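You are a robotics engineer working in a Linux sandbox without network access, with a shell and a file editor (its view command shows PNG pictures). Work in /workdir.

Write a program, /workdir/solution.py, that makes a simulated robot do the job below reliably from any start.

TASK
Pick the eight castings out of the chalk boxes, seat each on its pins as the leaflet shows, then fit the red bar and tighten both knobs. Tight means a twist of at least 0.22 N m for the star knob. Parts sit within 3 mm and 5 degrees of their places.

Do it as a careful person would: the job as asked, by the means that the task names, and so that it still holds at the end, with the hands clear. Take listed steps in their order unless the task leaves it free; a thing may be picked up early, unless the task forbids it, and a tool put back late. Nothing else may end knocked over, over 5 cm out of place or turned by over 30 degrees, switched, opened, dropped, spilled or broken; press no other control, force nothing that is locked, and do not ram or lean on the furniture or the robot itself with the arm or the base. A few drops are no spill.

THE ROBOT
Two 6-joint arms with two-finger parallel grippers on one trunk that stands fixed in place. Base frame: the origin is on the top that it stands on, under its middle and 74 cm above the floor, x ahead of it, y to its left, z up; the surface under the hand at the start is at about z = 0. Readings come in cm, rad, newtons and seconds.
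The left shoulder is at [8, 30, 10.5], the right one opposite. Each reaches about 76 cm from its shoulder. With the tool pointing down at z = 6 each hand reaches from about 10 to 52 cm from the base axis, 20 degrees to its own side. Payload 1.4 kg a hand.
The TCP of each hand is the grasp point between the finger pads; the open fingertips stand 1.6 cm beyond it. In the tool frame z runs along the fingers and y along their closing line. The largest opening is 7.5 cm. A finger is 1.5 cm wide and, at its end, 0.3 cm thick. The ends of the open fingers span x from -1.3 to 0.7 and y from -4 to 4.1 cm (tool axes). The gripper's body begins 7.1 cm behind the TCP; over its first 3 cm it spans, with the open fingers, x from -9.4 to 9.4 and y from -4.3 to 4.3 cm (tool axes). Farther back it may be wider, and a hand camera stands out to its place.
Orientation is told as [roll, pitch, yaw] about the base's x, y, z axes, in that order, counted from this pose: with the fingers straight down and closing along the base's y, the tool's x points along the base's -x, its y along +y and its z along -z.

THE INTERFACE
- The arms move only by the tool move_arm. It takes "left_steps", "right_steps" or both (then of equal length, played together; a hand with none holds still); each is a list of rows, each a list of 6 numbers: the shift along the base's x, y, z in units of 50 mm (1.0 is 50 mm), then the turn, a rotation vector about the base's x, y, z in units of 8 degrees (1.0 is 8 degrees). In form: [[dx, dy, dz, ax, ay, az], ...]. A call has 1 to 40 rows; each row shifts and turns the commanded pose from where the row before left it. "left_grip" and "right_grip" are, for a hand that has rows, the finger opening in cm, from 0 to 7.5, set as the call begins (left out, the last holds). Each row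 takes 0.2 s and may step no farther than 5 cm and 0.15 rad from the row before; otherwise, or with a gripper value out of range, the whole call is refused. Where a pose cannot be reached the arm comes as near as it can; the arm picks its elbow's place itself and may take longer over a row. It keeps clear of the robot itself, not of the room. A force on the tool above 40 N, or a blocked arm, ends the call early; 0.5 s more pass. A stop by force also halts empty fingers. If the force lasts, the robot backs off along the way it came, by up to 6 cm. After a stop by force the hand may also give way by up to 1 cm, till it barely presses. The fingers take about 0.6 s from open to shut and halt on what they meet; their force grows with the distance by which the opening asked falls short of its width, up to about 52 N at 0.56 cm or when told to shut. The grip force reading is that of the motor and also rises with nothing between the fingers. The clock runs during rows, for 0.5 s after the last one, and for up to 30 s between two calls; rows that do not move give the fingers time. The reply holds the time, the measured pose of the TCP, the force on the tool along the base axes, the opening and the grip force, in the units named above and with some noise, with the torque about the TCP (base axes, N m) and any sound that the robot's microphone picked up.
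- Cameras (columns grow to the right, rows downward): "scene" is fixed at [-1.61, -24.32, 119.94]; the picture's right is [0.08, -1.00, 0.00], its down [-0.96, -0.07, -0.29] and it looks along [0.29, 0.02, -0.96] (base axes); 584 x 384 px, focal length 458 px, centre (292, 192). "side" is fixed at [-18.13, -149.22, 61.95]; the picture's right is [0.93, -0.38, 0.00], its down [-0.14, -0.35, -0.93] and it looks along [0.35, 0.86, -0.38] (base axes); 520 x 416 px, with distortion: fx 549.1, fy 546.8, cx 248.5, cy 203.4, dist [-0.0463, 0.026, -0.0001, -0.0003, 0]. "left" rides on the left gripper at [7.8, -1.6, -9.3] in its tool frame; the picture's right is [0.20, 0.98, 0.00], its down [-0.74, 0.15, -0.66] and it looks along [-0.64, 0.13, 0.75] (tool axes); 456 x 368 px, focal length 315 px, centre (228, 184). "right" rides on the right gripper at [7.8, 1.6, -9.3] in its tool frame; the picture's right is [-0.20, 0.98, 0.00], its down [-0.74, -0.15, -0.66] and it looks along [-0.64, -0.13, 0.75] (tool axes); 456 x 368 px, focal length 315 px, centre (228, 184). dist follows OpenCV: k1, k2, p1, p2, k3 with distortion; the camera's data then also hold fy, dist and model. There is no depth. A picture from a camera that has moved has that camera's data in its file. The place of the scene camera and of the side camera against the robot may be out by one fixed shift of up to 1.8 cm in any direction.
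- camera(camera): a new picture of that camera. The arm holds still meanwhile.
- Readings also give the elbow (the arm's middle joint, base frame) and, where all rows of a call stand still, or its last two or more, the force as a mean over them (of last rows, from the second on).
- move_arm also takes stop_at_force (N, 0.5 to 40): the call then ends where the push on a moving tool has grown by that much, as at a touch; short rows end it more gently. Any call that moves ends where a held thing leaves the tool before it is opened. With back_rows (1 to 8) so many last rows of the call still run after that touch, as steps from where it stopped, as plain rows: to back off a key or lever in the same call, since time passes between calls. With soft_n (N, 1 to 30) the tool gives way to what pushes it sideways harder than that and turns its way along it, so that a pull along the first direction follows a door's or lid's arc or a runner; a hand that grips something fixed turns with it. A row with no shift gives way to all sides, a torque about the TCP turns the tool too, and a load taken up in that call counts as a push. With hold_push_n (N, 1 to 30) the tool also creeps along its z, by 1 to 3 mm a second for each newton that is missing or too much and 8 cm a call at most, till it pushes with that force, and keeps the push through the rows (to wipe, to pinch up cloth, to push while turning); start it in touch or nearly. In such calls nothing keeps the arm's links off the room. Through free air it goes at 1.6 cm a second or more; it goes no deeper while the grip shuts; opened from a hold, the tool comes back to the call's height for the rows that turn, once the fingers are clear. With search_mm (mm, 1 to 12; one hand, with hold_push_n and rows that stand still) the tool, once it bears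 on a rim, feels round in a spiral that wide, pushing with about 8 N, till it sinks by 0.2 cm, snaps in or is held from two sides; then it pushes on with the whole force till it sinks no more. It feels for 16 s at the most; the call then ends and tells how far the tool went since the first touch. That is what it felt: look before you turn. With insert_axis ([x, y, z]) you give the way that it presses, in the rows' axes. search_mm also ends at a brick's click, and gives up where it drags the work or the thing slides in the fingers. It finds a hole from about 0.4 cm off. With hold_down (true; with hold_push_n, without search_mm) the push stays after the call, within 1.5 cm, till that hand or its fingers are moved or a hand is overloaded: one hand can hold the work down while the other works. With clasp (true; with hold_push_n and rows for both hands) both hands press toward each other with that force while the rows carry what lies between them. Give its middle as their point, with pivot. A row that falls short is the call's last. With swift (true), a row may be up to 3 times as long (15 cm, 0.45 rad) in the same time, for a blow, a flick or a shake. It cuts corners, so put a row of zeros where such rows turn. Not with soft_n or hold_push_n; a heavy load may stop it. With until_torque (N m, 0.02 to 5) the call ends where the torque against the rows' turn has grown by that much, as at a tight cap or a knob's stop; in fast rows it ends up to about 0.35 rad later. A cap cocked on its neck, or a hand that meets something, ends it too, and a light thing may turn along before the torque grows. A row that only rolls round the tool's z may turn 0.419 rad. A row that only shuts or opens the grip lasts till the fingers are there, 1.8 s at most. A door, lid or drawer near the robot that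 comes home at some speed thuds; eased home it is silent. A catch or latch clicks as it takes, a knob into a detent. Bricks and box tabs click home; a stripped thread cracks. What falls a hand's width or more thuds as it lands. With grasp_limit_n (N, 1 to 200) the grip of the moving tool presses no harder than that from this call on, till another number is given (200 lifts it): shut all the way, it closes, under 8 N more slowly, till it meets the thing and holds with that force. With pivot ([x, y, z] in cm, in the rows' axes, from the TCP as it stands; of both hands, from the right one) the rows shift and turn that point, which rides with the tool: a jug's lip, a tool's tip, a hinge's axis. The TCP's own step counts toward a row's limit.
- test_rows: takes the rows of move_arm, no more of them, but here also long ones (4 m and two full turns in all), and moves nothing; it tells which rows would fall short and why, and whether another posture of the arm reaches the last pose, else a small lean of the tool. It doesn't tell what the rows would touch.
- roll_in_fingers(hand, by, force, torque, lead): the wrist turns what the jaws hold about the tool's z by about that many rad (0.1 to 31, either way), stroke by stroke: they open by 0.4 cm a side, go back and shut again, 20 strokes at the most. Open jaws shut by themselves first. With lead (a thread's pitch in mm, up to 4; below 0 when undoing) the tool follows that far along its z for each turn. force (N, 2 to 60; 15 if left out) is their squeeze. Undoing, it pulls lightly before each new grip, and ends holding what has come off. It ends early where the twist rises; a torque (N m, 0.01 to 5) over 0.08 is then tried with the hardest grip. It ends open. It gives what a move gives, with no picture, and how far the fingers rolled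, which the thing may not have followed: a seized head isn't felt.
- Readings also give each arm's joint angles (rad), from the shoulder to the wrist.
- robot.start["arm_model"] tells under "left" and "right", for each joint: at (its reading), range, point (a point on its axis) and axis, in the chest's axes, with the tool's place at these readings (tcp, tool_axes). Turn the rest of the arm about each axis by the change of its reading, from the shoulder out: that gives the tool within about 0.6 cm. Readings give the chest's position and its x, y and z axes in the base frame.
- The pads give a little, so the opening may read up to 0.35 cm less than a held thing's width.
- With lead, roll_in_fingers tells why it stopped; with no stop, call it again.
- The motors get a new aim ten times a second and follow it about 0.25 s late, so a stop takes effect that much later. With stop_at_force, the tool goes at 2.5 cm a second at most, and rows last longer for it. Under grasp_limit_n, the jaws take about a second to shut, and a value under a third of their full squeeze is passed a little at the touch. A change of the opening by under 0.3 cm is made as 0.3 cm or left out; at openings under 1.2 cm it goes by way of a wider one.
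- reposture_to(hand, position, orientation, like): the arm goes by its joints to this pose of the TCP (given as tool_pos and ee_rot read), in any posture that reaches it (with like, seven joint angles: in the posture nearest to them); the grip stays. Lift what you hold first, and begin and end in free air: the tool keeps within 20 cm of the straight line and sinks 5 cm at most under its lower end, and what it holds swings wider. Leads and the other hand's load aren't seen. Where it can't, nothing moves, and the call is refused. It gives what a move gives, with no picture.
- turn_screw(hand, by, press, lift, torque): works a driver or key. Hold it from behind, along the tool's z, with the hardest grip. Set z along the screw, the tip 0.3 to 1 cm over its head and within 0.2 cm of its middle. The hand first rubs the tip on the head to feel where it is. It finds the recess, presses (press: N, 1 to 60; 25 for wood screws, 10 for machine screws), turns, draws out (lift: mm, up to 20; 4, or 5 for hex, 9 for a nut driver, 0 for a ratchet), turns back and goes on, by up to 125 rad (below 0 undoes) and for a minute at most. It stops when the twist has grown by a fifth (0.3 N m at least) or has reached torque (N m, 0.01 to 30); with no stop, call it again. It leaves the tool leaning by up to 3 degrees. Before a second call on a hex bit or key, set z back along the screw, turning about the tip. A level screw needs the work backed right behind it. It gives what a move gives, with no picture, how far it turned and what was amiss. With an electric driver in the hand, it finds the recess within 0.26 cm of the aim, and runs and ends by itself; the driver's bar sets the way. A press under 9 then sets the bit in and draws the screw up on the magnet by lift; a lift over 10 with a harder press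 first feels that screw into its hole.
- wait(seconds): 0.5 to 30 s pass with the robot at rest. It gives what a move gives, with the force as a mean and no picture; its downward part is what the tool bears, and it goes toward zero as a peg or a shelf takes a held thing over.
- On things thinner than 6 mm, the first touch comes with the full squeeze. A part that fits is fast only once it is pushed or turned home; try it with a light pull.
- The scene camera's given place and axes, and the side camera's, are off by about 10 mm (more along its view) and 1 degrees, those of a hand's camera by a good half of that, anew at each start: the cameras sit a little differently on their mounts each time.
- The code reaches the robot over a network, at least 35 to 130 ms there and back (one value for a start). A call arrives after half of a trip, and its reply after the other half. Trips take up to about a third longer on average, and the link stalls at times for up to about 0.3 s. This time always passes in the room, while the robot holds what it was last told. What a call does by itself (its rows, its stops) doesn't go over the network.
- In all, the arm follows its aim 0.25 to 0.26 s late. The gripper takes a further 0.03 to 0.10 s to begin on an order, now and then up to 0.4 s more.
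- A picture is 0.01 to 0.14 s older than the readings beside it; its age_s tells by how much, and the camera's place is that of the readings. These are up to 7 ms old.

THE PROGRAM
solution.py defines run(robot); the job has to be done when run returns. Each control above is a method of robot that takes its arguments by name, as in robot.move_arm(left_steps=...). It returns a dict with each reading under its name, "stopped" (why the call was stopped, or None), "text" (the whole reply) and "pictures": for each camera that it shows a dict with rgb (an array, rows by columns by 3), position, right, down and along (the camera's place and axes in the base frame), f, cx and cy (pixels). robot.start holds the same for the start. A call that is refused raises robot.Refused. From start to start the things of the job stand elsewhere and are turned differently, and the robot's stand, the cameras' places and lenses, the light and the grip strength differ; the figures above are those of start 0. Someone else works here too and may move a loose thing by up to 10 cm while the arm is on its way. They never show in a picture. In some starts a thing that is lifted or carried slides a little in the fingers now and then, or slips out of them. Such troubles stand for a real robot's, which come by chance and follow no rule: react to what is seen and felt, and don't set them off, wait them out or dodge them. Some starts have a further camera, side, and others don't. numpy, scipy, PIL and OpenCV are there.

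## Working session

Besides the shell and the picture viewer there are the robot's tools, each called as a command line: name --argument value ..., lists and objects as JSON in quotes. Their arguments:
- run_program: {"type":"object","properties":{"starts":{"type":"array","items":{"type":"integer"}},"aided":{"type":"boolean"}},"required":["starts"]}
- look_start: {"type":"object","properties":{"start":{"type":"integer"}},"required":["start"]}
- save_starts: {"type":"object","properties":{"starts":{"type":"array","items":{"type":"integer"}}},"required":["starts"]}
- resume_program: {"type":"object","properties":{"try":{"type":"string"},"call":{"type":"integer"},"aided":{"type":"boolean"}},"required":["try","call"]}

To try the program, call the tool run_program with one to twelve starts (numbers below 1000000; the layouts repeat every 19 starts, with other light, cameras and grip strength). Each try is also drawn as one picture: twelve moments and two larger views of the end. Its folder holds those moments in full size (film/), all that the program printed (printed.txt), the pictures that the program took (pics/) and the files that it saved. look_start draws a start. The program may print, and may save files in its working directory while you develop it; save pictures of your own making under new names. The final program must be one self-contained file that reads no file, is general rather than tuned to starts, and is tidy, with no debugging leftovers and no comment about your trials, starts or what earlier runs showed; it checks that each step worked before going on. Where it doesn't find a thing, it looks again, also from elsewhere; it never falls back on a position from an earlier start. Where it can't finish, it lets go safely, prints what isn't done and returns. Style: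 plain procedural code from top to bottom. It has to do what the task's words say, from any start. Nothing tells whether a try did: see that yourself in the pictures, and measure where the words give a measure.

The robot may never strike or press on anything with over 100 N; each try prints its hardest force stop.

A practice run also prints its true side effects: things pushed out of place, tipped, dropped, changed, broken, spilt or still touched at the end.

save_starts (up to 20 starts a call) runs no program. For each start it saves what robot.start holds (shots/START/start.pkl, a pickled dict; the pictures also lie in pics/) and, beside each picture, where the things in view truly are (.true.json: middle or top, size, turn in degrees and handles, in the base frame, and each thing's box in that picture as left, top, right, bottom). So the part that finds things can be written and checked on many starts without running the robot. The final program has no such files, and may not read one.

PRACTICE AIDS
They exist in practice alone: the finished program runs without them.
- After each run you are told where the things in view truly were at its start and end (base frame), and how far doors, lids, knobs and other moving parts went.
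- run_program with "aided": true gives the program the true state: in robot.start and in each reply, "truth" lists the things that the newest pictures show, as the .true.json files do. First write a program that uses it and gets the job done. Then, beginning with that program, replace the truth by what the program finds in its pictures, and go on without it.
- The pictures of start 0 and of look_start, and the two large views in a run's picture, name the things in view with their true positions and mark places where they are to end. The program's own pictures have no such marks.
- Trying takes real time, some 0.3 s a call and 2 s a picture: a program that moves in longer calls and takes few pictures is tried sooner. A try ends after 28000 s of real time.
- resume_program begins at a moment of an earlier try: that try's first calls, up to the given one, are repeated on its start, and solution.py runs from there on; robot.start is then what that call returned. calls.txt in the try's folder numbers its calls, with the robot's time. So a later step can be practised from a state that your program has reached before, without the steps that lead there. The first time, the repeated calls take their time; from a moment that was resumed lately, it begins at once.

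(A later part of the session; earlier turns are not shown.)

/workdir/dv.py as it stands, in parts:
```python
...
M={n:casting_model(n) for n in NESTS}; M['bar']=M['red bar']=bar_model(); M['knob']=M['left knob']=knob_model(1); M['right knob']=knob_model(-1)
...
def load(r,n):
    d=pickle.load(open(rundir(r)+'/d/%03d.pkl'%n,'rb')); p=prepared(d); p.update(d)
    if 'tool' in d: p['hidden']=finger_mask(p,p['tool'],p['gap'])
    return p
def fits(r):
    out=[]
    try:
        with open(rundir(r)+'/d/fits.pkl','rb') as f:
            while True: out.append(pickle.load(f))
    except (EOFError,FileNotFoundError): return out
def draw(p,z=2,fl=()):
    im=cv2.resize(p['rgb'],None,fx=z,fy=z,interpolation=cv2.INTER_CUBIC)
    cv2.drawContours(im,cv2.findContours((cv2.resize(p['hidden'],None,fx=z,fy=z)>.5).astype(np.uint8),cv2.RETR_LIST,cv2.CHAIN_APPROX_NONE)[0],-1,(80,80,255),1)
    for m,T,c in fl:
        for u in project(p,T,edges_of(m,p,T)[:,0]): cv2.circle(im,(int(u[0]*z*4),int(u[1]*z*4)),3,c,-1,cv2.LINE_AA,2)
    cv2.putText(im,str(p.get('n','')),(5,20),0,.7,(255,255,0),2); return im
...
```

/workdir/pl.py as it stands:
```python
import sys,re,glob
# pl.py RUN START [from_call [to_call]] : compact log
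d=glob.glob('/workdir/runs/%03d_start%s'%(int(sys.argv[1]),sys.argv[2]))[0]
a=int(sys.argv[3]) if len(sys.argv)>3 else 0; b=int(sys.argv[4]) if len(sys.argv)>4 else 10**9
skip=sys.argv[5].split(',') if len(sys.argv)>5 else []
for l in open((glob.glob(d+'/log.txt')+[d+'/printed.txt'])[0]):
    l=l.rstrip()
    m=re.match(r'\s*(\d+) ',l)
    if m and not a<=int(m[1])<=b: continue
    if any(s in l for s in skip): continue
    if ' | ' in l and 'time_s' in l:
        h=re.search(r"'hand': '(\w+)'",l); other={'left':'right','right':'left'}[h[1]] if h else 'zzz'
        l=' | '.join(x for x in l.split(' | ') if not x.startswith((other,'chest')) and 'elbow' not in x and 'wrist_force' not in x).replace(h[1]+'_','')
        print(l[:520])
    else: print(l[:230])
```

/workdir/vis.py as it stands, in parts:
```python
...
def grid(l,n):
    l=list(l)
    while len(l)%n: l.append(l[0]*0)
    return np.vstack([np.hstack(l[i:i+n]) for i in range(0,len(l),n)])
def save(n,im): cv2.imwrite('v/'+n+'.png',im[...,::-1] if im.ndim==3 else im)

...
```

View /workdir/v/b.png

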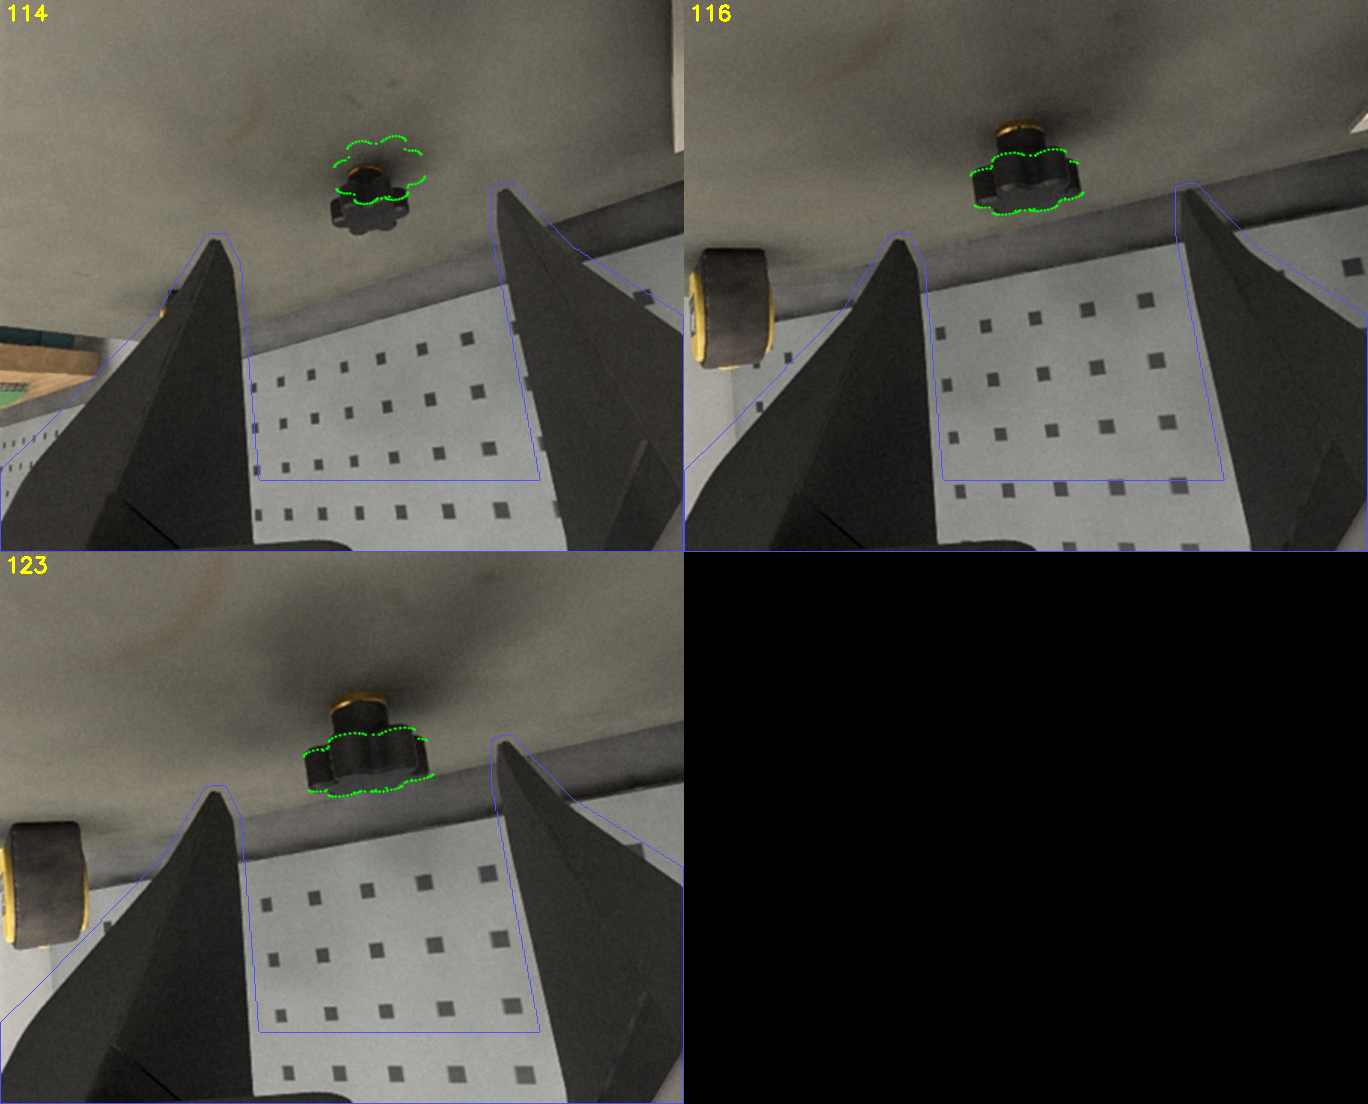

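View /workdir/v/a.png

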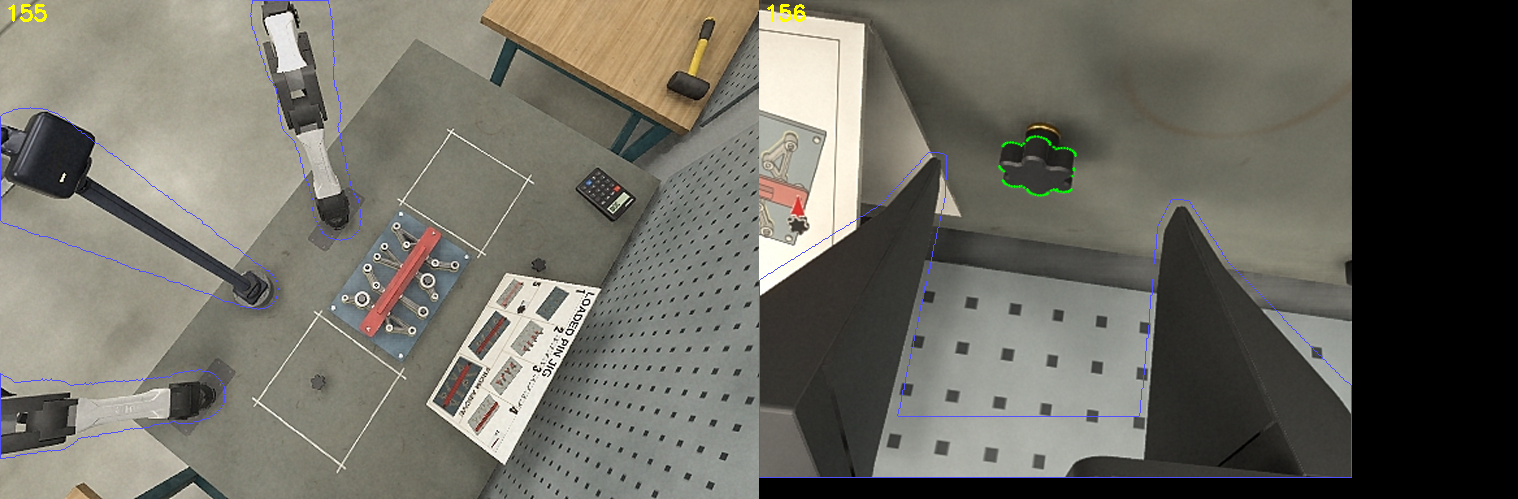

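```bash
cd /workdir && grep -n "CHECKPOINT" runs/011_start24/log.txt | tail -3; python pl.py 11 24 0 10000 TEXT,jig\ n | grep -A60 "CHECKPOINT install near caliper" | cut -c1-170
```

```text
161:  68  152.2 CHECKPOINT install drop link
217:  90  190.2 CHECKPOINT install far caliper bracket
281: 113  223.3 CHECKPOINT install near caliper bracket
 113  223.3 CHECKPOINT install near caliper bracket
 113  223.3 find  near caliper bracket
 113  223.3   plan near caliper bracket <39.56 51.15 0.00 yaw -177.4 tilt 0.0> {side=left grip=135 spot=None turn=0.00} lean 16 cost 3.7
 114  227.8   drive l 15 err [ 0.04 -0.11  0.09] dq [-0.18  0.02 -0.24  0.29  0.03  0.04] F [-3.2, -3.3, -1.9] Mz 0.04 gap 7.49
 115  227.8   look #34 <38.09 49.82 9.73 yaw 39.4 tilt 0.1>
 115  227.8   recognise   near caliper bracket [39.56 51.15  1.5 ] 12
 115  227.8     match near caliper bracket 1.00 seen 1.00 d [ 0.02 -0.35  0.65] [-0.16 -0.1  -0.23]
 115  227.8     match near caliper bracket 0.67 seen 1.00 d [ 0.08  0.17 -0.3 ] [ 0.13  0.15 -0.26]
 115  227.8     match wishbone 0.62 seen 1.00 d [ 0.11 -0.64  0.61] [ 0.02 -0.04  0.29]
 115  227.8     match wishbone 0.62 seen 1.00 d [-0.3  -0.61 -0.27] [-0.11 -0.18  0.3 ]
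 115  227.8     match near caliper bracket 0.62 seen 0.67 d [-0.   -0.12 -2.53] [ 0.17  0.03 -0.17]
 115  227.8     match near caliper bracket 0.51 seen 0.83 d [0.31 0.17 1.93] [0.04 0.01 0.05]
 115  227.8     match wishbone 0.64 seen 1.00 d [ 0.08  0.14 -0.09] [0.07 0.22 0.4 ]
 115  227.8     match near steering arm 0.61 seen 1.00 d [0.17 0.82 1.05] [ 0.22  0.22 -0.53]
 115  227.8     match near steering arm 0.67 seen 0.67 d [-0.1  -0.04 -0.06] [ 0.02 -0.    0.06]
 115  227.8     match near hub carrier 0.57 seen 1.00 d [-0.09  0.57 -1.75] [ 0.1   0.21 -0.64]
 115  227.8   => True
 115  227.8 => True
 116  227.8 scene #35
 116  227.8 plan near caliper bracket <39.43 51.07 -0.14 yaw -176.9 tilt 0.0> {side=left grip=14 spot=<19.00 45.00 0.00 yaw 135.0 tilt 0.0> turn=0.00} lean 8 cost 0.0
 116  227.8 pick  left near caliper bracket 14
 117  231.7   drive l 8 err [ 0.    0.05 -0.17] dq [ 0.04  0.36 -0.16  0.05  0.04 -0.07] F [4.2, 3.6, 0.4] Mz 0.07 gap 7.49
 118  231.7   look #36 <39.50 50.45 5.76 yaw 3.1 tilt 7.8>
 118  231.7   match near caliper bracket 1.00 seen 1.00 d [-0.35  0.01 -0.18] [-0.23  0.13  0.03]
 119  233.7   drive l 3 err [ 0.06  0.05 -0.12] dq [ 0.04  0.19 -0.02 -0.22 -0.05  0.03] F [0.0, -0.2, 1.3] Mz -0.06 gap 7.49
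 120  233.7   look #37 <40.04 50.38 3.87 yaw 3.0 tilt 8.0>
 120  233.7   match near caliper bracket 1.00 seen 1.00 d [-0.35 -0.13  0.2 ] [ 0.07 -0.04 -0.12]
 121  234.6   fingers 6.5 gap 6.5 force 0.1
 122  236.4   drive l 3 err [-0.15 -0.09 -0.05] dq [-0.01 -0.02  0.17  0.21 -0.01 -0.13] F [-1.0, 0.3, 1.5] Mz -0.05 gap 6.5
 123  237.8   drive l 1 err [-0.05 -0.1  -0.04] dq [-0.04  0.03  0.05  0.16 -0.15 -0.14] F [-4.4, -1.5, -0.4] Mz -0.06 gap 6.5
 124  239.3   fingers 0.0 gap 4.42 force 56.0
 125  241.5   drive l 5 err [-0.12 -0.19 -0.61] dq [-0.11  0.49  0.69 -0.42 -0.12 -0.06] F [-0.1, -0.1, -3.2] Mz 0.01 gap 4.42
 125  241.5 => True
 125  241.5 set_down  left near caliper bracket <19.00 45.00 0.00 yaw 135.0 tilt 0.0>
 126  244.2   STOPPED stopped in row 8 (left hand): the held thing left the tool; the commanded pose is now the measured one
 126  244.2   drive l 20 err [14.29  4.96  1.77] dq [ -9.46  32.58 -37.18   0.24   2.55  43.24] F [0.4, -0.1, -0.5] Mz 0.02 gap 0.0
 127  244.2   look #38 <32.84 49.49 7.23 yaw -11.6 tilt 6.7>
 127  244.2   hold False [-0. -0.  0.] [ 0.  0. -0.] TRUE [35.3, 52.8, 2.5] y83 t90
 128  245.3   fingers 2.0 gap 1.98 force 0.0
 129  247.7   drive l 6 err [-0.01  0.22  0.3 ] dq [ 0.28 -0.12 -0.53  0.25  0.08 -0.11] F [0.5, -0.4, -1.8] Mz 0.05 gap 1.98
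 129  247.7 find  near caliper bracket
 130  253.7   drive l 17 err [-0.21 -0.05  0.29] dq [ 0.25 -0.35 -0.04 -0.29 -0.1  -0.3 ] F [3.6, -3.2, -1.5] Mz -0.01 gap 1.98
 131  254.5   reposture_to
 133  259.3   drive r 14 err [-0.01  0.34 -0.23] dq [-0.54  0.42 -0.26  0.65  0.44 -0.1 ] F [3.5, 4.0, -1.4] Mz -0.02 gap 7.49
 134  259.3   scene #39
 134  259.3   survey {'red bar': '<42.00 12.00 0.00 yaw -90.0 tilt 0.0>', 'near hub carrier': '<21.51 -32.04 0.00 yaw -136.6 tilt 0.0>', 'near steering arm': '<21.48 53.0
 135  259.3   scene #40
 135  259.3   survey {'red bar': '<42.00 12.00 0.00 yaw -90.0 tilt 0.0>', 'near hub carrier': '<21.51 -32.04 0.00 yaw -136.6 tilt 0.0>', 'near steering arm': '<21.48 53.0
 136  266.7   drive l 14 err [-0.07  0.    0.08] dq [-0.19 -0.15  0.07 -0.04  0.58  0.11] F [1.6, 3.1, 2.7] Mz 0.0 gap 1.98
 137  270.7   drive r 14 err [-0.27  0.02 -0.11] dq [-0.44  0.62 -0.45  0.82 -0.03  0.06] F [1.0, -2.8, 1.2] Mz 0.01 gap 7.49
 138  270.7   scene #41
 138  270.7   survey {'red bar': '<42.00 12.00 0.00 yaw -90.0 tilt 0.0>', 'near hub carrier': '<21.51 -32.04 0.00 yaw -136.6 tilt 0.0>', 'wishbone': '<57.62 -8.27 0.00 ya
 139  276.5   drive l 14 err [-0.11  0.22 -0.23] dq [-0.06  0.61 -0.43 -0.01 -0.3  -0.66] F [3.4, -2.7, -1.1] Mz 0.04 gap 1.98
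 140  280.7   drive r 14 err [-0.1   0.13 -0.31] dq [-0.27  0.63 -0.33  0.31  0.13  0.04] F [4.6, 3.1, -1.9] Mz 0.01 gap 7.49
 141  280.7   scene #42
 141  280.7   survey {'red bar': '<42.00 12.00 0.00 yaw -90.0 tilt 0.0>', 'near hub carrier': '<21.51 -32.04 0.00 yaw -136.6 tilt 0.0>', 'near steering arm': '<21.48 53.0
 142  286.5   drive r 14 err [-0.19 -0.05 -0.28] dq [-0.3  -0.08  0.75 -0.65  0.18  1.  ] F [1.5, -4.1, 1.6] Mz 0.02 gap 7.49
 143  286.5   look #43 <12.10 -62.48 16.62 yaw -78.5 tilt 10.0>
 143  286.5   recognise   near caliper bracket [ 14.  -72.    1.5] 17
 143  286.5   => False
 144  289.4   drive r 6 err [ 0.07  0.19 -0.15] dq [ 0.12 -0.04  0.34 -0.02  0.33  0.19] F [2.0, -3.1, 2.2] Mz 0.05 gap 7.49
```

```bash
cd /workdir && python pl.py 11 23 0 10000 TEXT | grep -A90 "CHECKPOINT install red bar" | cut -c1-170
```

```text
 271  520.4 CHECKPOINT install red bar
 271  520.4 find  red bar
 271  520.4   plan red bar <49.50 -4.00 0.00 yaw -90.0 tilt 0.0> {side=right grip=16 spot=None turn=3.14} lean 24 cost 0.8
 272  525.3   drive r 17 err [-0.01  0.16 -0.04] dq [ 0.22 -0.16  0.25  0.12 -0.23 -0.34] F [-1.1, 3.4, -1.9] Mz 0.03 gap 7.45
 273  532.9   drive l 18 err [-0.57 -0.45 -0.  ] dq [-0.28 -0.29  0.44 -0.01 -1.68  0.21] F [-4.2, 2.4, -1.8] Mz 0.06 gap 7.5
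 274  532.9   look #75 <39.29 3.12 15.01 yaw -38.4 tilt 19.9>
 274  532.9   recognise   red bar [49.5 -4.   1.5] 17
 274  532.9     match bar 1.00 seen 0.92 d [-0.14  0.43  0.53] [ 0.12 -1.14 -0.52]
 274  532.9   => True
 274  532.9 => True
 274  532.9 plan red bar <49.44 -5.04 -0.24 yaw 87.1 tilt 0.0> {side=right grip=6 spot=None turn=0.00} lean 24 cost 0.8
 274  532.9 pick  right red bar 6
 275  538.1   drive l 17 err [-0.25 -0.01  0.14] dq [ 0.18 -0.55  0.27 -0.09  0.32 -0.32] F [1.2, 1.6, 3.0] Mz 0.04 gap 7.5
 276  546.5   drive r 20 err [0.22 0.46 0.  ] dq [ 0.35  1.17 -2.06  0.72  0.06 -0.12] F [-6.4, -2.4, -1.8] Mz -0.01 gap 7.45
 277  546.5   look #76 <49.47 -6.71 6.14 yaw 87.4 tilt 24.1>
 277  546.5   match bar 1.00 seen 0.69 d [ 0.06  0.1  -0.01] [ 0.04  0.18 -0.34]
 278  548.6   drive r 3 err [ 0.14  0.06 -0.24] dq [-0.03  0.93 -1.14  0.6   0.08  0.27] F [7.1, 1.8, 1.2] Mz 0.03 gap 7.45
 279  550.0   drive r 1 err [ 0.09  0.05 -0.08] dq [-0.02  0.52 -0.76  0.4   0.1   0.08] F [7.2, 1.8, 0.0] Mz 0.07 gap 7.45
 280  550.0   look #77 <49.15 -6.59 3.99 yaw 87.1 tilt 23.9>
 280  550.0   match bar 1.00 seen 0.68 d [ 0.04  0.05 -0.16] [ 0.53 -0.   -0.01]
 281  551.5   fingers 3.2 gap 3.2 force 0.0
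 282  553.1   drive r 2 err [-0.02  0.03 -0.06] dq [-0.01 -0.2   0.51 -0.5   0.14 -0.21] F [0.6, -0.8, 1.8] Mz 0.03 gap 3.2
 283  554.1   fingers 0.0 gap 1.35 force 52.2
 284  556.3   drive r 5 err [-0.51 -0.44 -1.58] dq [-0.14  1.78  0.2   1.04 -0.22  0.21] F [-0.7, 0.6, -6.8] Mz -0.02 gap 1.35
 284  556.3 => True
 284  556.3 seat  right 0.00
 285  562.6   drive r 25 err [-1.07 -1.89 -1.04] dq [ 0.2   0.15  1.45  3.08 -3.27 -0.68] F [0.3, -3.7, -1.2] Mz -0.03 gap 1.35
 285  562.6   line_up  right <0.00 0.00 5.30 yaw 90.0 tilt 0.0> 1
 286  562.6     look #78 <30.67 -8.43 8.97 yaw 86.0 tilt 18.8>
 286  562.6     match bar 0.68 seen 0.32 d [ 0.27  0.44 -7.62] [-0.52  0.27 -0.01]
 286  562.6     match bar 0.60 seen 0.81 d [ 0.35 -1.71  2.44] [ 0.26 -0.65 -0.05]
 286  562.6     hold True [2.88 0.45 7.06] [-0.04  0.25  0.03] TRUE [30.9, -6.6, 6.8] y-91 t6
 286  562.6     jig n 530 0.92 [0.66 0.25 0.19] [-0.    0.16  0.01]
 287  566.1     drive r 9 err [ 0.43 -2.12 -0.88] dq [-1.19  0.5   0.77  1.36 -4.27 -0.75] F [-2.7, -6.4, -5.5] Mz -0.18 gap 1.35
 288  567.9     drive r 3 err [ 0.45 -2.04 -0.72] dq [-1.07  0.29  0.69  1.31 -4.34 -0.77] F [2.4, -4.4, -6.5] Mz -0.16 gap 1.35
 289  569.7     drive r 3 err [ 0.47 -2.01 -0.68] dq [-1.03  0.31  0.58  1.39 -4.34 -0.55] F [1.7, -6.7, -6.1] Mz -0.24 gap 1.35
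 290  569.7     look #79 <32.45 -8.53 8.66 yaw 92.8 tilt 20.3>
 290  569.7     match bar 0.60 seen 0.30 d [ 0.19  0.07 -0.75] [-0.51  0.09 -0.  ]
 290  569.7     match bar 0.61 seen 0.84 d [-0.    0.   -0.48] [ 0.23 -0.08 -0.  ]
 290  569.7     hold True [0.13 0.05 0.76] [-0.01  0.08  0.01] TRUE [32.6, -6.7, 6.4] y-85 t4
 290  569.7     jig n 550 0.91 [ 0.83 -0.11  0.3 ] [0.   0.26 0.18]
 290  569.7   line_up  right <0.00 0.00 5.00 yaw 90.0 tilt 0.0> 4
 291  569.7     look #80 <32.43 -8.54 8.67 yaw 92.8 tilt 20.2>
 291  569.7     match bar 0.68 seen 0.37 d [0.22 0.02 1.51] [-0.49 -0.17 -0.  ]
 291  569.7     match bar 0.71 seen 0.78 d [-0.   -0.    0.33] [ 0.11 -0.02 -0.  ]
 291  569.7     hold True [-0.83 -0.03 -1.28] [ 0.01 -0.19  0.  ] TRUE [32.6, -6.7, 6.4] y-85 t4
 291  569.7     jig n 546 0.90 [ 0.7  -0.05  0.31] [-0.01  0.23  0.17]
 292  572.6     drive r 4 err [ 0.25 -2.09 -0.62] dq [-1.17  0.2   0.54  1.98 -3.86 -0.66] F [6.1, -3.7, -2.6] Mz -0.27 gap 1.35
 293  574.4     drive r 3 err [ 0.34 -2.06 -0.53] dq [-1.08  0.16  0.38  2.   -4.11 -0.43] F [2.8, -6.8, -6.2] Mz -0.29 gap 1.35
 294  576.3     drive r 3 err [ 0.43 -2.05 -0.49] dq [-1.05  0.12  0.34  1.92 -4.26 -0.08] F [0.8, -5.9, -5.5] Mz -0.18 gap 1.35
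 295  576.3     look #81 <32.26 -8.52 8.74 yaw 92.8 tilt 20.4>
 295  576.3     match bar 0.68 seen 0.31 d [ 0.15  0.28 -1.3 ] [-0.54  0.21 -0.01]
 295  576.3     match bar 0.79 seen 0.80 d [ 0.    0.   -1.18] [0.23 0.15 0.  ]
 295  576.3     hold True [ 0.76 30.01  0.92] [-0.87  1.02  1.21] TRUE [32.5, -6.7, 6.4] y-86 t5
 295  576.3     jig n 533 0.90 [0.72 0.04 0.41] [0.02 0.24 0.19]
 296  583.3     drive r 26 err [-0.35 -1.57 -1.03] dq [-0.41 -0.26  0.16  3.3  -4.59 -0.05] F [-0.6, -7.1, 1.2] Mz 0.07 gap 1.35
 297  585.1     drive r 3 err [ 0.03 -1.47 -1.12] dq [-0.39  0.36 -0.3   2.97 -4.75  0.79] F [-3.2, -10.5, -2.5] Mz 0.27 gap 1.35
 298  586.9     drive r 3 err [-0.04 -1.47 -1.13] dq [-0.35 -0.2   0.44  2.12 -4.79  0.48] F [3.6, -7.7, -1.2] Mz 0.08 gap 1.35
 299  586.9     look #82 <33.01 -9.34 8.12 yaw 94.3 tilt 50.2>
 299  586.9     match bar 0.09 seen 1.00 d [0.01 0.   7.25] [ 0.18  0.29 -0.  ]
 299  586.9 Traceback (most recent call last):
  File "solution.py", line 1779, in run
    try: (globals().get('experiment') or _run)(_Robot(robot))
         ~~~~~~~~~~~~~~~~~~~~~~~~~~~~~~~~~~~~~^^^^^^^^^^^^^^^
  File "solution.py", line 1658, in run
    if not install(job, name):
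           ~~~~~~~^^^^^^^^^^^
  File "solution.py", line 1765, in g
    _p('CHECKPOINT',name,*[_fmt(x) for x in a]); return f(job,*a,**k)
                                                        ~^^^^^^^^^^^^
  File "solution.py", line 1638, in install
    elif seat(job, arm, plan["turn"]):
         ~~~~^^^^^^^^^^^^^^^^^^^^^^^^
  File "solution.py", line 1688, in g
    try: r=f(*a,**k)
           ~^^^^^^^^
  File "solution.py", line 1503, in seat
    above = line_up(job, arm, shift(*nudge, hover) @ nest, 4) if holding(arm) else None
            ~~~~~~~^^^^^^^^^^^^^^^^^^^^^^^^^^^^^^^^^^^^^^^^^^
  File "solution.py", line 1688, in g
    try: r=f(*a,**k)
           ~^^^^^^^^
  File "solution.py", line 1445, in line_up
    if not check_hold(job, arm, pic):
           ~~~~~~~~~~^^^^^^^^^^^^^^^
  File "solution.py", line 1756, in check_hold
    h=arm['held']; r=_ch(job,arm,pic); d=untwist(arm['held']@inv(h)); _p('hold',r,np.degrees(d[:3]),d[3:],'TRUE',_true(arm['thing'])); return r
                     ~~~^^^^^^^^^^^^^
  File "solution.py", line 1403, in check_hold
    tried = [best_shift(pic, model["channel"], edges_of(model, pic, pose)[::2], pose, shifts) for pose in slid]
             ~~~~~~~~~~^^^^^^^^^^^^^^^^^^^^^^^^^^^^^^^^^^^^^^^^^^^^^^^^^^^^^^^^^^^^^^^^^^^^^^
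```

```bash
cd /workdir && python - <<'E'
from dv import *
F=fits('11_23'); ims=[]
for n in (77,78,79,81):
    p=load('11_23',n); f=[x for x in F if x[0]==n]
    ims.append(draw(p,1.5,[(M[x[1]],p['pose']@x[3],c) for x,c in zip(f,[(0,255,0),(0,255,255)])]))
save('a',grid(ims,2))
E
Z=1.5 python - <<'E'
from dv import *
ims=[draw(load('11_24',n),1.5) for n in (37,38)]
save('b',grid(ims,2))
E
```

```text
(no output)
```

View /workdir/v/a.png

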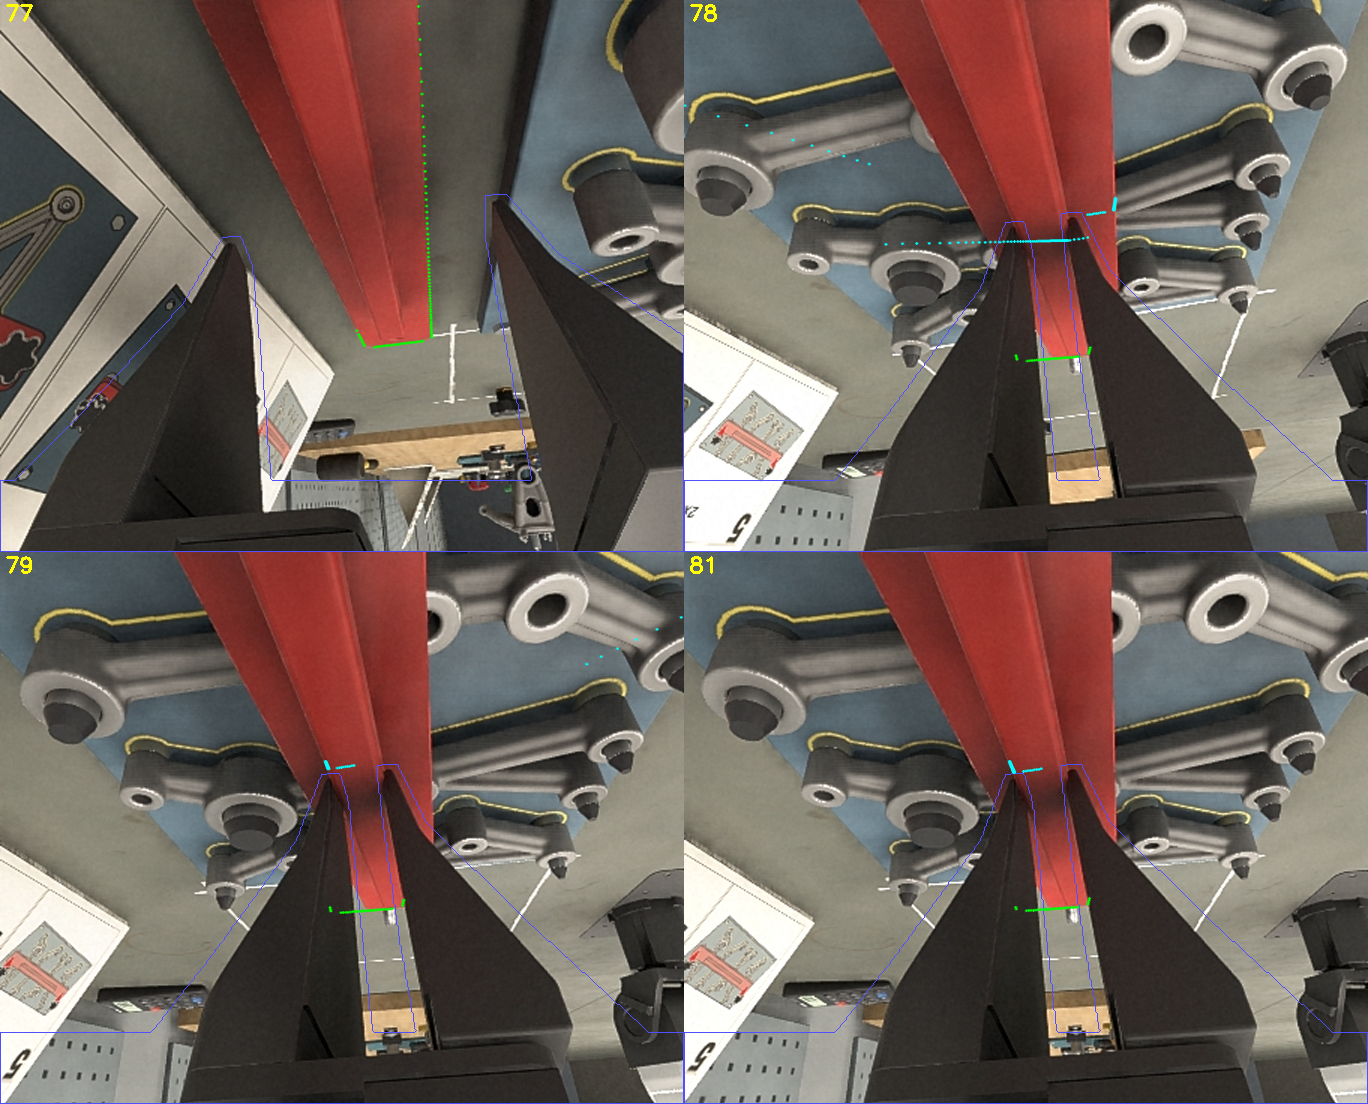

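View /workdir/v/b.png

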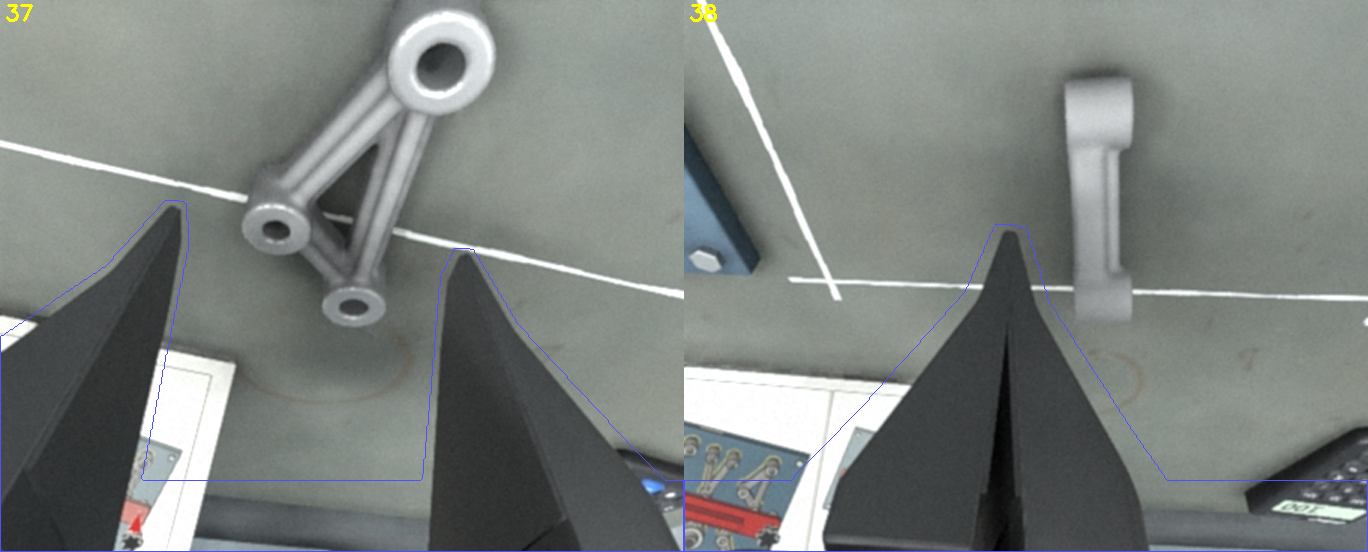

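```bash
cd /workdir && grep -H "STOPPED" runs/0{06,07,08,09,10,11}*/{log,printed}.txt 2>/dev/null | grep -v "twist\|torque" | cut -c1-200; echo; python - <<'E'
import glob,re
for f in sorted(glob.glob('runs/011_*/log.txt')):
    for l in open(f):
        m=re.search(r'hold (True|False) \[(.*?)\] \[(.*?)\]',l)
        if m:
            r=[float(x) for x in m[2].split()]; t=[float(x) for x in m[3].split()]
            if m[1]=='False' or max(map(abs,r[:2]))>3 or abs(r[2])>7 or max(map(abs,t))>.5: print(f[9:16],l.strip()[:150])
E
grep -c "note_setback" runs/011_*/log.txt | tr '\n' ' '; grep -c "lower " runs/011_*/log.txt | tr '\n' ' '
```

```text
runs/006_start10/printed.txt:  49  127.4   STOPPED stopped in row 1 (right hand): the force on the tool passed its limit at 40 N (the readings are from after the stop); the commanded pose is now the m
runs/007_start10/printed.txt: 294  448.1   STOPPED stopped in row 4 (right hand): the force on the tool passed its limit at 40 N (the readings are from after the stop); the commanded pose is now the m
runs/008_start13/printed.txt: 188  458.1 STOPPED the grip shut on nothing
runs/008_start13/printed.txt: 190  460.3 STOPPED the jaws are shut, and hold nothing
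runs/008_start13/printed.txt: 192  462.5 STOPPED the jaws are shut, and hold nothing
runs/008_start13/printed.txt: 194  464.7 STOPPED the jaws are shut, and hold nothing
runs/008_start13/printed.txt: 196  466.9 STOPPED the jaws are shut, and hold nothing
runs/008_start13/printed.txt: 198  542.8 STOPPED the grip shut on nothing
runs/008_start13/printed.txt: 257  673.3 STOPPED the arm has no room for the strokes
runs/008_start13/printed.txt: 261  759.5 STOPPED the arm has no room for the strokes
runs/008_start13/printed.txt: 263  778.1 STOPPED the arm has no room for the strokes
runs/008_start13/printed.txt: 265  780.3 STOPPED the arm has no room for the strokes
runs/008_start13/printed.txt: 267  782.5 STOPPED the arm has no room for the strokes
runs/008_start13/printed.txt: 269  784.7 STOPPED the arm has no room for the strokes
runs/008_start13/printed.txt: 271  786.9 STOPPED the arm has no room for the strokes
runs/008_start7/printed.txt: 110  430.6 STOPPED the arm has no room for the strokes
runs/008_start7/printed.txt: 114  560.4 STOPPED the arm has no room for the strokes
runs/008_start7/printed.txt: 116  600.0 STOPPED the grip shut on nothing
runs/008_start7/printed.txt: 118  602.2 STOPPED the jaws are shut, and hold nothing
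runs/008_start7/printed.txt: 162  784.6 STOPPED the arm has no room for the strokes
runs/008_start7/printed.txt: 164  816.6 STOPPED the arm has no room for the strokes
runs/008_start7/printed.txt: 166  843.2 STOPPED the arm has no room for the strokes
runs/008_start7/printed.txt: 168  885.4 STOPPED the grip shut on nothing
runs/008_start7/printed.txt: 170  887.6 STOPPED the jaws are shut, and hold nothing
runs/008_start7/printed.txt: 172  889.9 STOPPED the jaws are shut, and hold nothing
runs/008_start7/printed.txt: 174  892.1 STOPPED the jaws are shut, and hold nothing
runs/008_start7/printed.txt: 176  894.4 STOPPED the jaws are shut, and hold nothing
runs/008_start8/printed.txt: 166  365.3 STOPPED the arm has no room for the strokes
runs/008_start8/printed.txt: 215  603.4 STOPPED the grip shut on nothing
runs/008_start8/printed.txt: 217  605.7 STOPPED the jaws are shut, and hold nothing
runs/008_start8/printed.txt: 219  608.1 STOPPED the jaws are shut, and hold nothing
runs/008_start8/printed.txt: 221  610.4 STOPPED the jaws are shut, and hold nothing
runs/008_start8/printed.txt: 223  612.7 STOPPED the jaws are shut, and hold nothing
runs/008_start8/printed.txt: 225  615.0 STOPPED the jaws are shut, and hold nothing
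runs/008_start8/printed.txt: 227  617.4 STOPPED the jaws are shut, and hold nothing
runs/008_start8/printed.txt: 229  619.7 STOPPED the jaws are shut, and hold nothing
runs/011_start19/log.txt: 236  454.2   STOPPED stopped in row 7 (right hand): the held thing left the tool; the commanded pose is now the measured one
runs/011_start24/log.txt: 126  244.2   STOPPED stopped in row 8 (left hand): the held thing left the tool; the commanded pose is now the measured one
runs/011_start29/log.txt:  37  103.0   STOPPED stopped in row 8 (right hand): the held thing left the tool; the commanded pose is now the measured one

start23 260  504.1     hold True [ -0.77  -1.31 -10.62] [ 0.03 -0.01  0.07] TRUE [26.7, -15.6, 7.0] y101 t2
start23 286  562.6     hold True [2.88 0.45 7.06] [-0.04  0.25  0.03] TRUE [30.9, -6.6, 6.8] y-91 t6
start23 295  576.3     hold True [ 0.76 30.01  0.92] [-0.87  1.02  1.21] TRUE [32.5, -6.7, 6.4] y-86 t5
start24 127  244.2   hold False [-0. -0.  0.] [ 0.  0. -0.] TRUE [35.3, 52.8, 2.5] y83 t90
start29 41  110.8   hold False [-0.  0. -0.] [-0. -0.  0.] TRUE [42.4, -65.9, 1.0] y38 t0
runs/011_start19/log.txt:13 runs/011_start20/log.txt:1 runs/011_start21/log.txt:1 runs/011_start22/log.txt:0 runs/011_start23/log.txt:0 runs/011_start24/log.txt:0 runs/011_start25/log.txt:0 runs/011_start26/log.txt:1 runs/011_start27/log.txt:1 runs/011_start28/log.txt:3 runs/011_start29/log.txt:0 runs/011_start30/log.txt:4 runs/011_start19/log.txt:10 runs/011_start20/log.txt:9 runs/011_start21/log.txt:1 runs/011_start22/log.txt:9 runs/011_start23/log.txt:8 runs/011_start24/log.txt:4 runs/011_start25/log.txt:2 runs/011_start26/log.txt:7 runs/011_start27/log.txt:9 runs/011_start28/log.txt:17 runs/011_start29/log.txt:9 runs/011_start30/log.txt:14 
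```

```bash
cd /workdir && python pl.py 11 19 225 262 TEXT,jig\ n,match,drive | cut -c1-170; echo; python pl.py 11 29 28 52 TEXT,jig\ n,match | cut -c1-170;  grep -c "fingers 0.0" runs/011_*/log.txt | tr '\n' ' '
```

```text
 227  441.0   look #64 <15.15 4.22 9.72 yaw 76.8 tilt 0.6>
 227  441.0   recognise   near steering arm [15.82  6.09  1.5 ] 12
 227  441.0   => True
 227  441.0 => True
 227  441.0 plan near steering arm <15.79 6.00 0.04 yaw -74.4 tilt 0.0> {side=right grip=13 spot=None turn=0.00} lean 0 cost 0.3
 227  441.0 pick  right near steering arm 13
 229  443.5   look #65 <16.02 4.25 6.15 yaw 77.9 tilt 0.4>
 231  445.7   look #66 <16.13 4.12 4.01 yaw 77.7 tilt 0.2>
 232  446.8   fingers 3.7 gap 3.71 force 0.2
 234  449.6   fingers 0.0 gap 1.57 force 51.9
 235  451.7 => True
 235  451.7 seat  right 0.00
 236  454.2   STOPPED stopped in row 7 (right hand): the held thing left the tool; the commanded pose is now the measured one
 236  454.2 => False
 237  455.0 fingers 0.0 gap 0.0 force 40.0
 238  456.9 find  near steering arm
 241  469.9   reposture_to
 243  470.6   scene #67
 243  470.6   survey {'red bar': '<49.50 -20.00 0.00 yaw -90.0 tilt 0.0>', 'near hub carrier': '<49.55 -71.48 0.00 yaw 84.0 tilt 0.0>', 'near steering arm': '<22.36 -0.76
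 243  470.6   plan near steering arm <22.36 -0.76 0.00 yaw -78.0 tilt 0.0> {side=right grip=13 spot=None turn=0.00} lean 0 cost 0.3
 244  473.6   fingers 7.5 gap 7.49 force 0.0
 246  481.2   look #68 <21.65 -2.64 9.71 yaw 73.7 tilt 0.6>
 246  481.2   recognise   near steering arm [22.36 -0.76  1.5 ] 12
 246  481.2   => True
 246  481.2 => True
 246  481.2 plan near steering arm <22.67 -0.55 0.03 yaw -77.9 tilt 0.0> {side=right grip=13 spot=None turn=0.00} lean 0 cost 0.3
 246  481.2 pick  right near steering arm 13
 248  483.6   look #69 <22.75 -2.06 6.01 yaw 74.1 tilt 0.2>
 250  485.6   look #70 <22.90 -2.41 3.99 yaw 73.7 tilt 0.1>
 251  486.6   fingers 3.7 gap 3.71 force 0.0
 253  489.4   fingers 0.0 gap 1.61 force 51.8
 254  491.7 => True
 254  491.7 seat  right 0.00
 255  496.9   line_up  right <-5.39 -4.10 4.20 yaw 180.0 tilt 0.0> 4
 256  496.9     look #71 <24.79 -29.28 8.13 yaw -29.2 tilt 0.4>
 256  496.9     hold True [-0.36 -0.07  0.01] [-0.1   0.02  0.01] TRUE [26.5, -28.9, 7.4] y90 t1
 259  500.0     look #72 <24.63 -29.03 7.16 yaw -29.0 tilt 0.4>
 259  500.0     hold True [-0.17 -0.12  0.04] [-0.01 -0.    0.01] TRUE [26.5, -28.7, 6.4] y89 t1
 261  501.5     look #73 <24.57 -28.96 7.10 yaw -28.6 tilt 1.1>
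 261  501.5     hold True [-0.18 -0.14 -0.16] [-0.01  0.    0.01] TRUE [26.4, -28.6, 6.4] y90 t0
 261  501.5   => <26.19 -29.33 5.23 yaw 179.6 tilt 0.5>
 261  501.5   lower  right <26.19 -29.33 5.23 yaw 179.6 tilt 0.5> 3.60

  28   89.9   look #12 <44.94 -64.80 5.42 yaw -43.8 tilt 23.2>
  29   91.9   drive r 3 err [ 0.   -0.13  0.22] dq [-0.13  0.02 -0.48  0.25  0.1   0.12] F [-4.2, 4.4, -0.4] Mz 0.04 gap 7.5
  30   93.3   drive r 1 err [-0.06  0.13 -0.39] dq [ 0.03 -0.13  1.07 -0.7   0.08 -0.14] F [0.8, -1.6, 2.4] Mz 0.05 gap 7.5
  31   94.7   drive r 1 err [0.14 0.01 0.14] dq [ 0.1   0.04 -0.35  0.09 -0.03 -0.2 ] F [-5.5, 5.0, -1.3] Mz 0.02 gap 7.5
  32   94.7   look #13 <45.87 -65.35 4.13 yaw -43.8 tilt 24.3>
  33   95.9   fingers 3.7 gap 3.7 force 0.1
  34   97.7   drive r 3 err [-0.19 -0.07  0.16] dq [-0.19 -0.17 -0.07  0.36 -0.01 -0.08] F [-5.2, 4.9, -0.6] Mz 0.09 gap 3.7
  35   99.1   drive r 1 err [0.09 0.04 0.12] dq [ 0.07 -0.3   0.35 -0.33  0.07 -0.1 ] F [0.0, -0.1, 2.1] Mz 0.06 gap 3.7
  36  100.2   fingers 0.0 gap 1.52 force 53.8
  37  103.0   STOPPED stopped in row 8 (right hand): the held thing left the tool; the commanded pose is now the measured one
  37  103.0   drive r 5 err [ 0.05 -0.1  -0.41] dq [-0.02  0.79 -0.57  0.13 -0.08  0.01] F [0.6, -0.3, -0.1] Mz -0.01 gap 0.0
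  37  103.0 => True
  37  103.0 set_down  right far steering arm <16.00 -54.00 0.00 yaw 15.0 tilt 0.0>
  38  109.2   drive r 25 err [ 0.34 -0.13  0.21] dq [ 0.25  0.38 -0.89  0.38  0.27 -0.18] F [2.8, -1.6, 1.6] Mz 0.01 gap 0.0
  39  110.0   reposture_to
  41  110.8   look #14 <19.38 -52.07 5.89 yaw -137.2 tilt 24.1>
  41  110.8   hold False [-0.  0. -0.] [-0. -0.  0.] TRUE [42.4, -65.9, 1.0] y38 t0
  42  112.0   fingers 2.0 gap 2.0 force 0.0
  43  114.4   drive r 6 err [-0.01 -0.03 -0.08] dq [-0.16  0.13  0.04 -0.13  0.16  0.12] F [-0.6, -1.1, -2.2] Mz 0.04 gap 2.0
  43  114.4 find  far steering arm
  44  118.4   drive l 14 err [ 0.47  0.41 -0.23] dq [-0.47 -0.46  1.22 -0.88 -0.92  0.15] F [3.7, -2.3, -1.6] Mz 0.01 gap 7.5
  45  123.3   drive r 18 err [-0.11  0.16 -0.15] dq [-0.17  0.13  0.08  0.01 -0.23  0.02] F [4.9, 3.4, -1.7] Mz -0.05 gap 2.0
  46  123.3   scene #15
  46  123.3   survey {'red bar': '<50.00 -36.00 0.00 yaw -90.0 tilt 0.0>', 'near hub carrier': '<15.79 -68.05 0.00 yaw -171.4 tilt 0.0>', 'far caliper bracket': '<10.88 -
  46  123.3   plan far steering arm <42.76 -66.87 0.00 yaw 127.1 tilt 0.0> None
  47  127.6   fingers 7.5 gap 7.47 force 0.1
  48  135.2   drive r 18 err [ 0.03  0.49 -0.16] dq [ 0.33 -0.31  0.81  0.03  0.29 -0.08] F [-4.4, 5.0, -0.8] Mz -0.05 gap 7.47
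  49  135.2   look #16 <39.51 -63.04 8.27 yaw -44.8 tilt 19.5>
  49  135.2   recognise   far steering arm [ 42.76 -66.87   1.5 ] 12
  49  135.2   => True
  49  135.2 => True
  50  135.2 scene #17
  50  135.2 plan far steering arm <43.53 -65.50 0.04 yaw 128.0 tilt 0.0> {side=right grip=15 spot=<16.00 -54.00 0.00 yaw 15.0 tilt 0.0> turn=0.00} lean 16 cost 0.4
  50  135.2 pick  right far steering arm 15
  51  139.4   drive r 6 err [-0.   -0.05 -0.24] dq [ 0.01  0.31 -0.02 -0.12 -0.16  0.  ] F [-5.3, 4.7, -2.4] Mz -0.06 gap 7.47
  52  139.4   look #18 <40.98 -63.83 5.82 yaw -23.9 tilt 15.8>
runs/011_start19/log.txt:28 runs/011_start20/log.txt:40 runs/011_start21/log.txt:2 runs/011_start22/log.txt:40 runs/011_start23/log.txt:11 runs/011_start24/log.txt:5 runs/011_start25/log.txt:3 runs/011_start26/log.txt:10 runs/011_start27/log.txt:13 runs/011_start28/log.txt:14 runs/011_start29/log.txt:14 runs/011_start30/log.txt:41 
```

```bash
cd /workdir && python pl.py 11 28 0 10000 TEXT,jig\ n,match,drive,look | grep -E "CHECKPOINT|lower|setback|set_down|=> False|=> None|pick" | cut -c1-150 | head -70
```

```text
  23   71.5 CHECKPOINT install far steering arm
  26   88.3 pick  left far steering arm 26
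  30  102.2 => False
  30  102.2 note_setback  far steering arm {side=left grip=26 spot=None turn=0.00}
  33  113.3 pick  left far steering arm 7
  37  127.4 => False
  37  127.4 note_setback  far steering arm {side=left grip=7 spot=None turn=0.00}
  41  138.5 pick  right far steering arm 14
  49  152.3 set_down  right far steering arm <19.00 -9.00 0.00 yaw -135.0 tilt 0.0>
  59  181.0 pick  left far steering arm 4
  75  203.8   lower  left <37.08 35.68 5.23 yaw 0.1 tilt 0.2> 3.60
  82  214.2 CHECKPOINT install far hub carrier
  84  219.4 pick  left far hub carrier 4
  98  241.2   lower  left <37.35 28.84 5.13 yaw 0.3 tilt 0.2> 3.60
 105  251.1 CHECKPOINT install drop link
 107  255.3 pick  left drop link 7
 125  282.0   lower  left <37.23 21.86 5.10 yaw 0.2 tilt 0.3> 3.60
 132  293.8 CHECKPOINT install far caliper bracket
 134  301.2 pick  left far caliper bracket 5
 147  321.5   lower  left <37.08 15.08 5.06 yaw 0.1 tilt 0.3> 3.60
 154  331.5 CHECKPOINT install near caliper bracket
 157  336.1 pick  left near caliper bracket 4
 166  349.9 set_down  left near caliper bracket <19.00 51.00 0.00 yaw 135.0 tilt 0.0>
 175  370.1 pick  left near caliper bracket 14
 189  391.2   lower  left <26.53 36.57 5.13 yaw 179.8 tilt 0.3> 3.60
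 196  402.8 CHECKPOINT install wishbone
 199  407.9 pick  left wishbone 15
 209  423.1 set_down  left wishbone <13.00 9.00 0.00 yaw 135.0 tilt 0.0>
 218  439.7 pick  left wishbone 13
 231  458.2   lower  left <24.89 29.00 5.16 yaw 179.7 tilt 0.5> 3.60
 238  468.6 CHECKPOINT install near steering arm
 240  474.4 pick  left near steering arm 33
 255  497.3   lower  left <26.28 21.42 5.18 yaw -179.9 tilt 0.5> 3.60
 262  507.9 CHECKPOINT install near hub carrier
 267  517.7 pick  right near hub carrier 103
 275  528.8 set_down  right near hub carrier <16.00 -12.00 0.00 yaw 105.0 tilt 0.0>
 284  553.2 pick  left near hub carrier 14
 296  570.4   lower  left <25.98 14.32 5.09 yaw 179.7 tilt 0.1> 3.60
 303  580.9 CHECKPOINT install red bar
 305  584.8 pick  left red bar 14
 342  637.7   lower  left <31.77 25.29 5.96 yaw 89.3 tilt 0.3> 2.40
 344  641.6   => False
 354  649.4   lower  left <31.82 25.34 5.92 yaw 89.5 tilt 0.4> 2.40
 356  653.3   => False
 374  669.4   lower  left <32.02 25.31 5.89 yaw 89.4 tilt 0.1> 2.40
 376  673.4   => False
 391  686.6   lower  left <31.76 25.42 5.96 yaw 89.6 tilt 0.2> 2.40
 393  690.5   => False
 404  699.7   lower  left <31.95 25.65 5.95 yaw 89.6 tilt 0.2> 2.40
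 406  703.6   => False
 425  721.2   lower  left <31.95 25.34 5.95 yaw 89.6 tilt 0.1> 2.40
 427  725.2   => False
 428  726.8 => False
 428  726.8 note_setback  red bar {side=left grip=14 spot=None turn=0.00}
 428  726.8 set_down  left red bar <50.40 27.21 -0.34 yaw -91.0 tilt 0.0>
 439  756.0 pick  left red bar 4
 470  802.1   lower  left <31.89 25.35 5.98 yaw -90.6 tilt 0.1> 2.40
 472  806.0   => False
 491  823.7   lower  left <31.87 25.36 5.97 yaw -90.7 tilt 0.1> 2.40
 493  827.6   => False
 509  842.4   lower  left <32.08 25.43 5.95 yaw -90.5 tilt 0.1> 2.40
 516  852.0 CHECKPOINT install left knob
 520  867.5   => False
 522  869.8   => False
```

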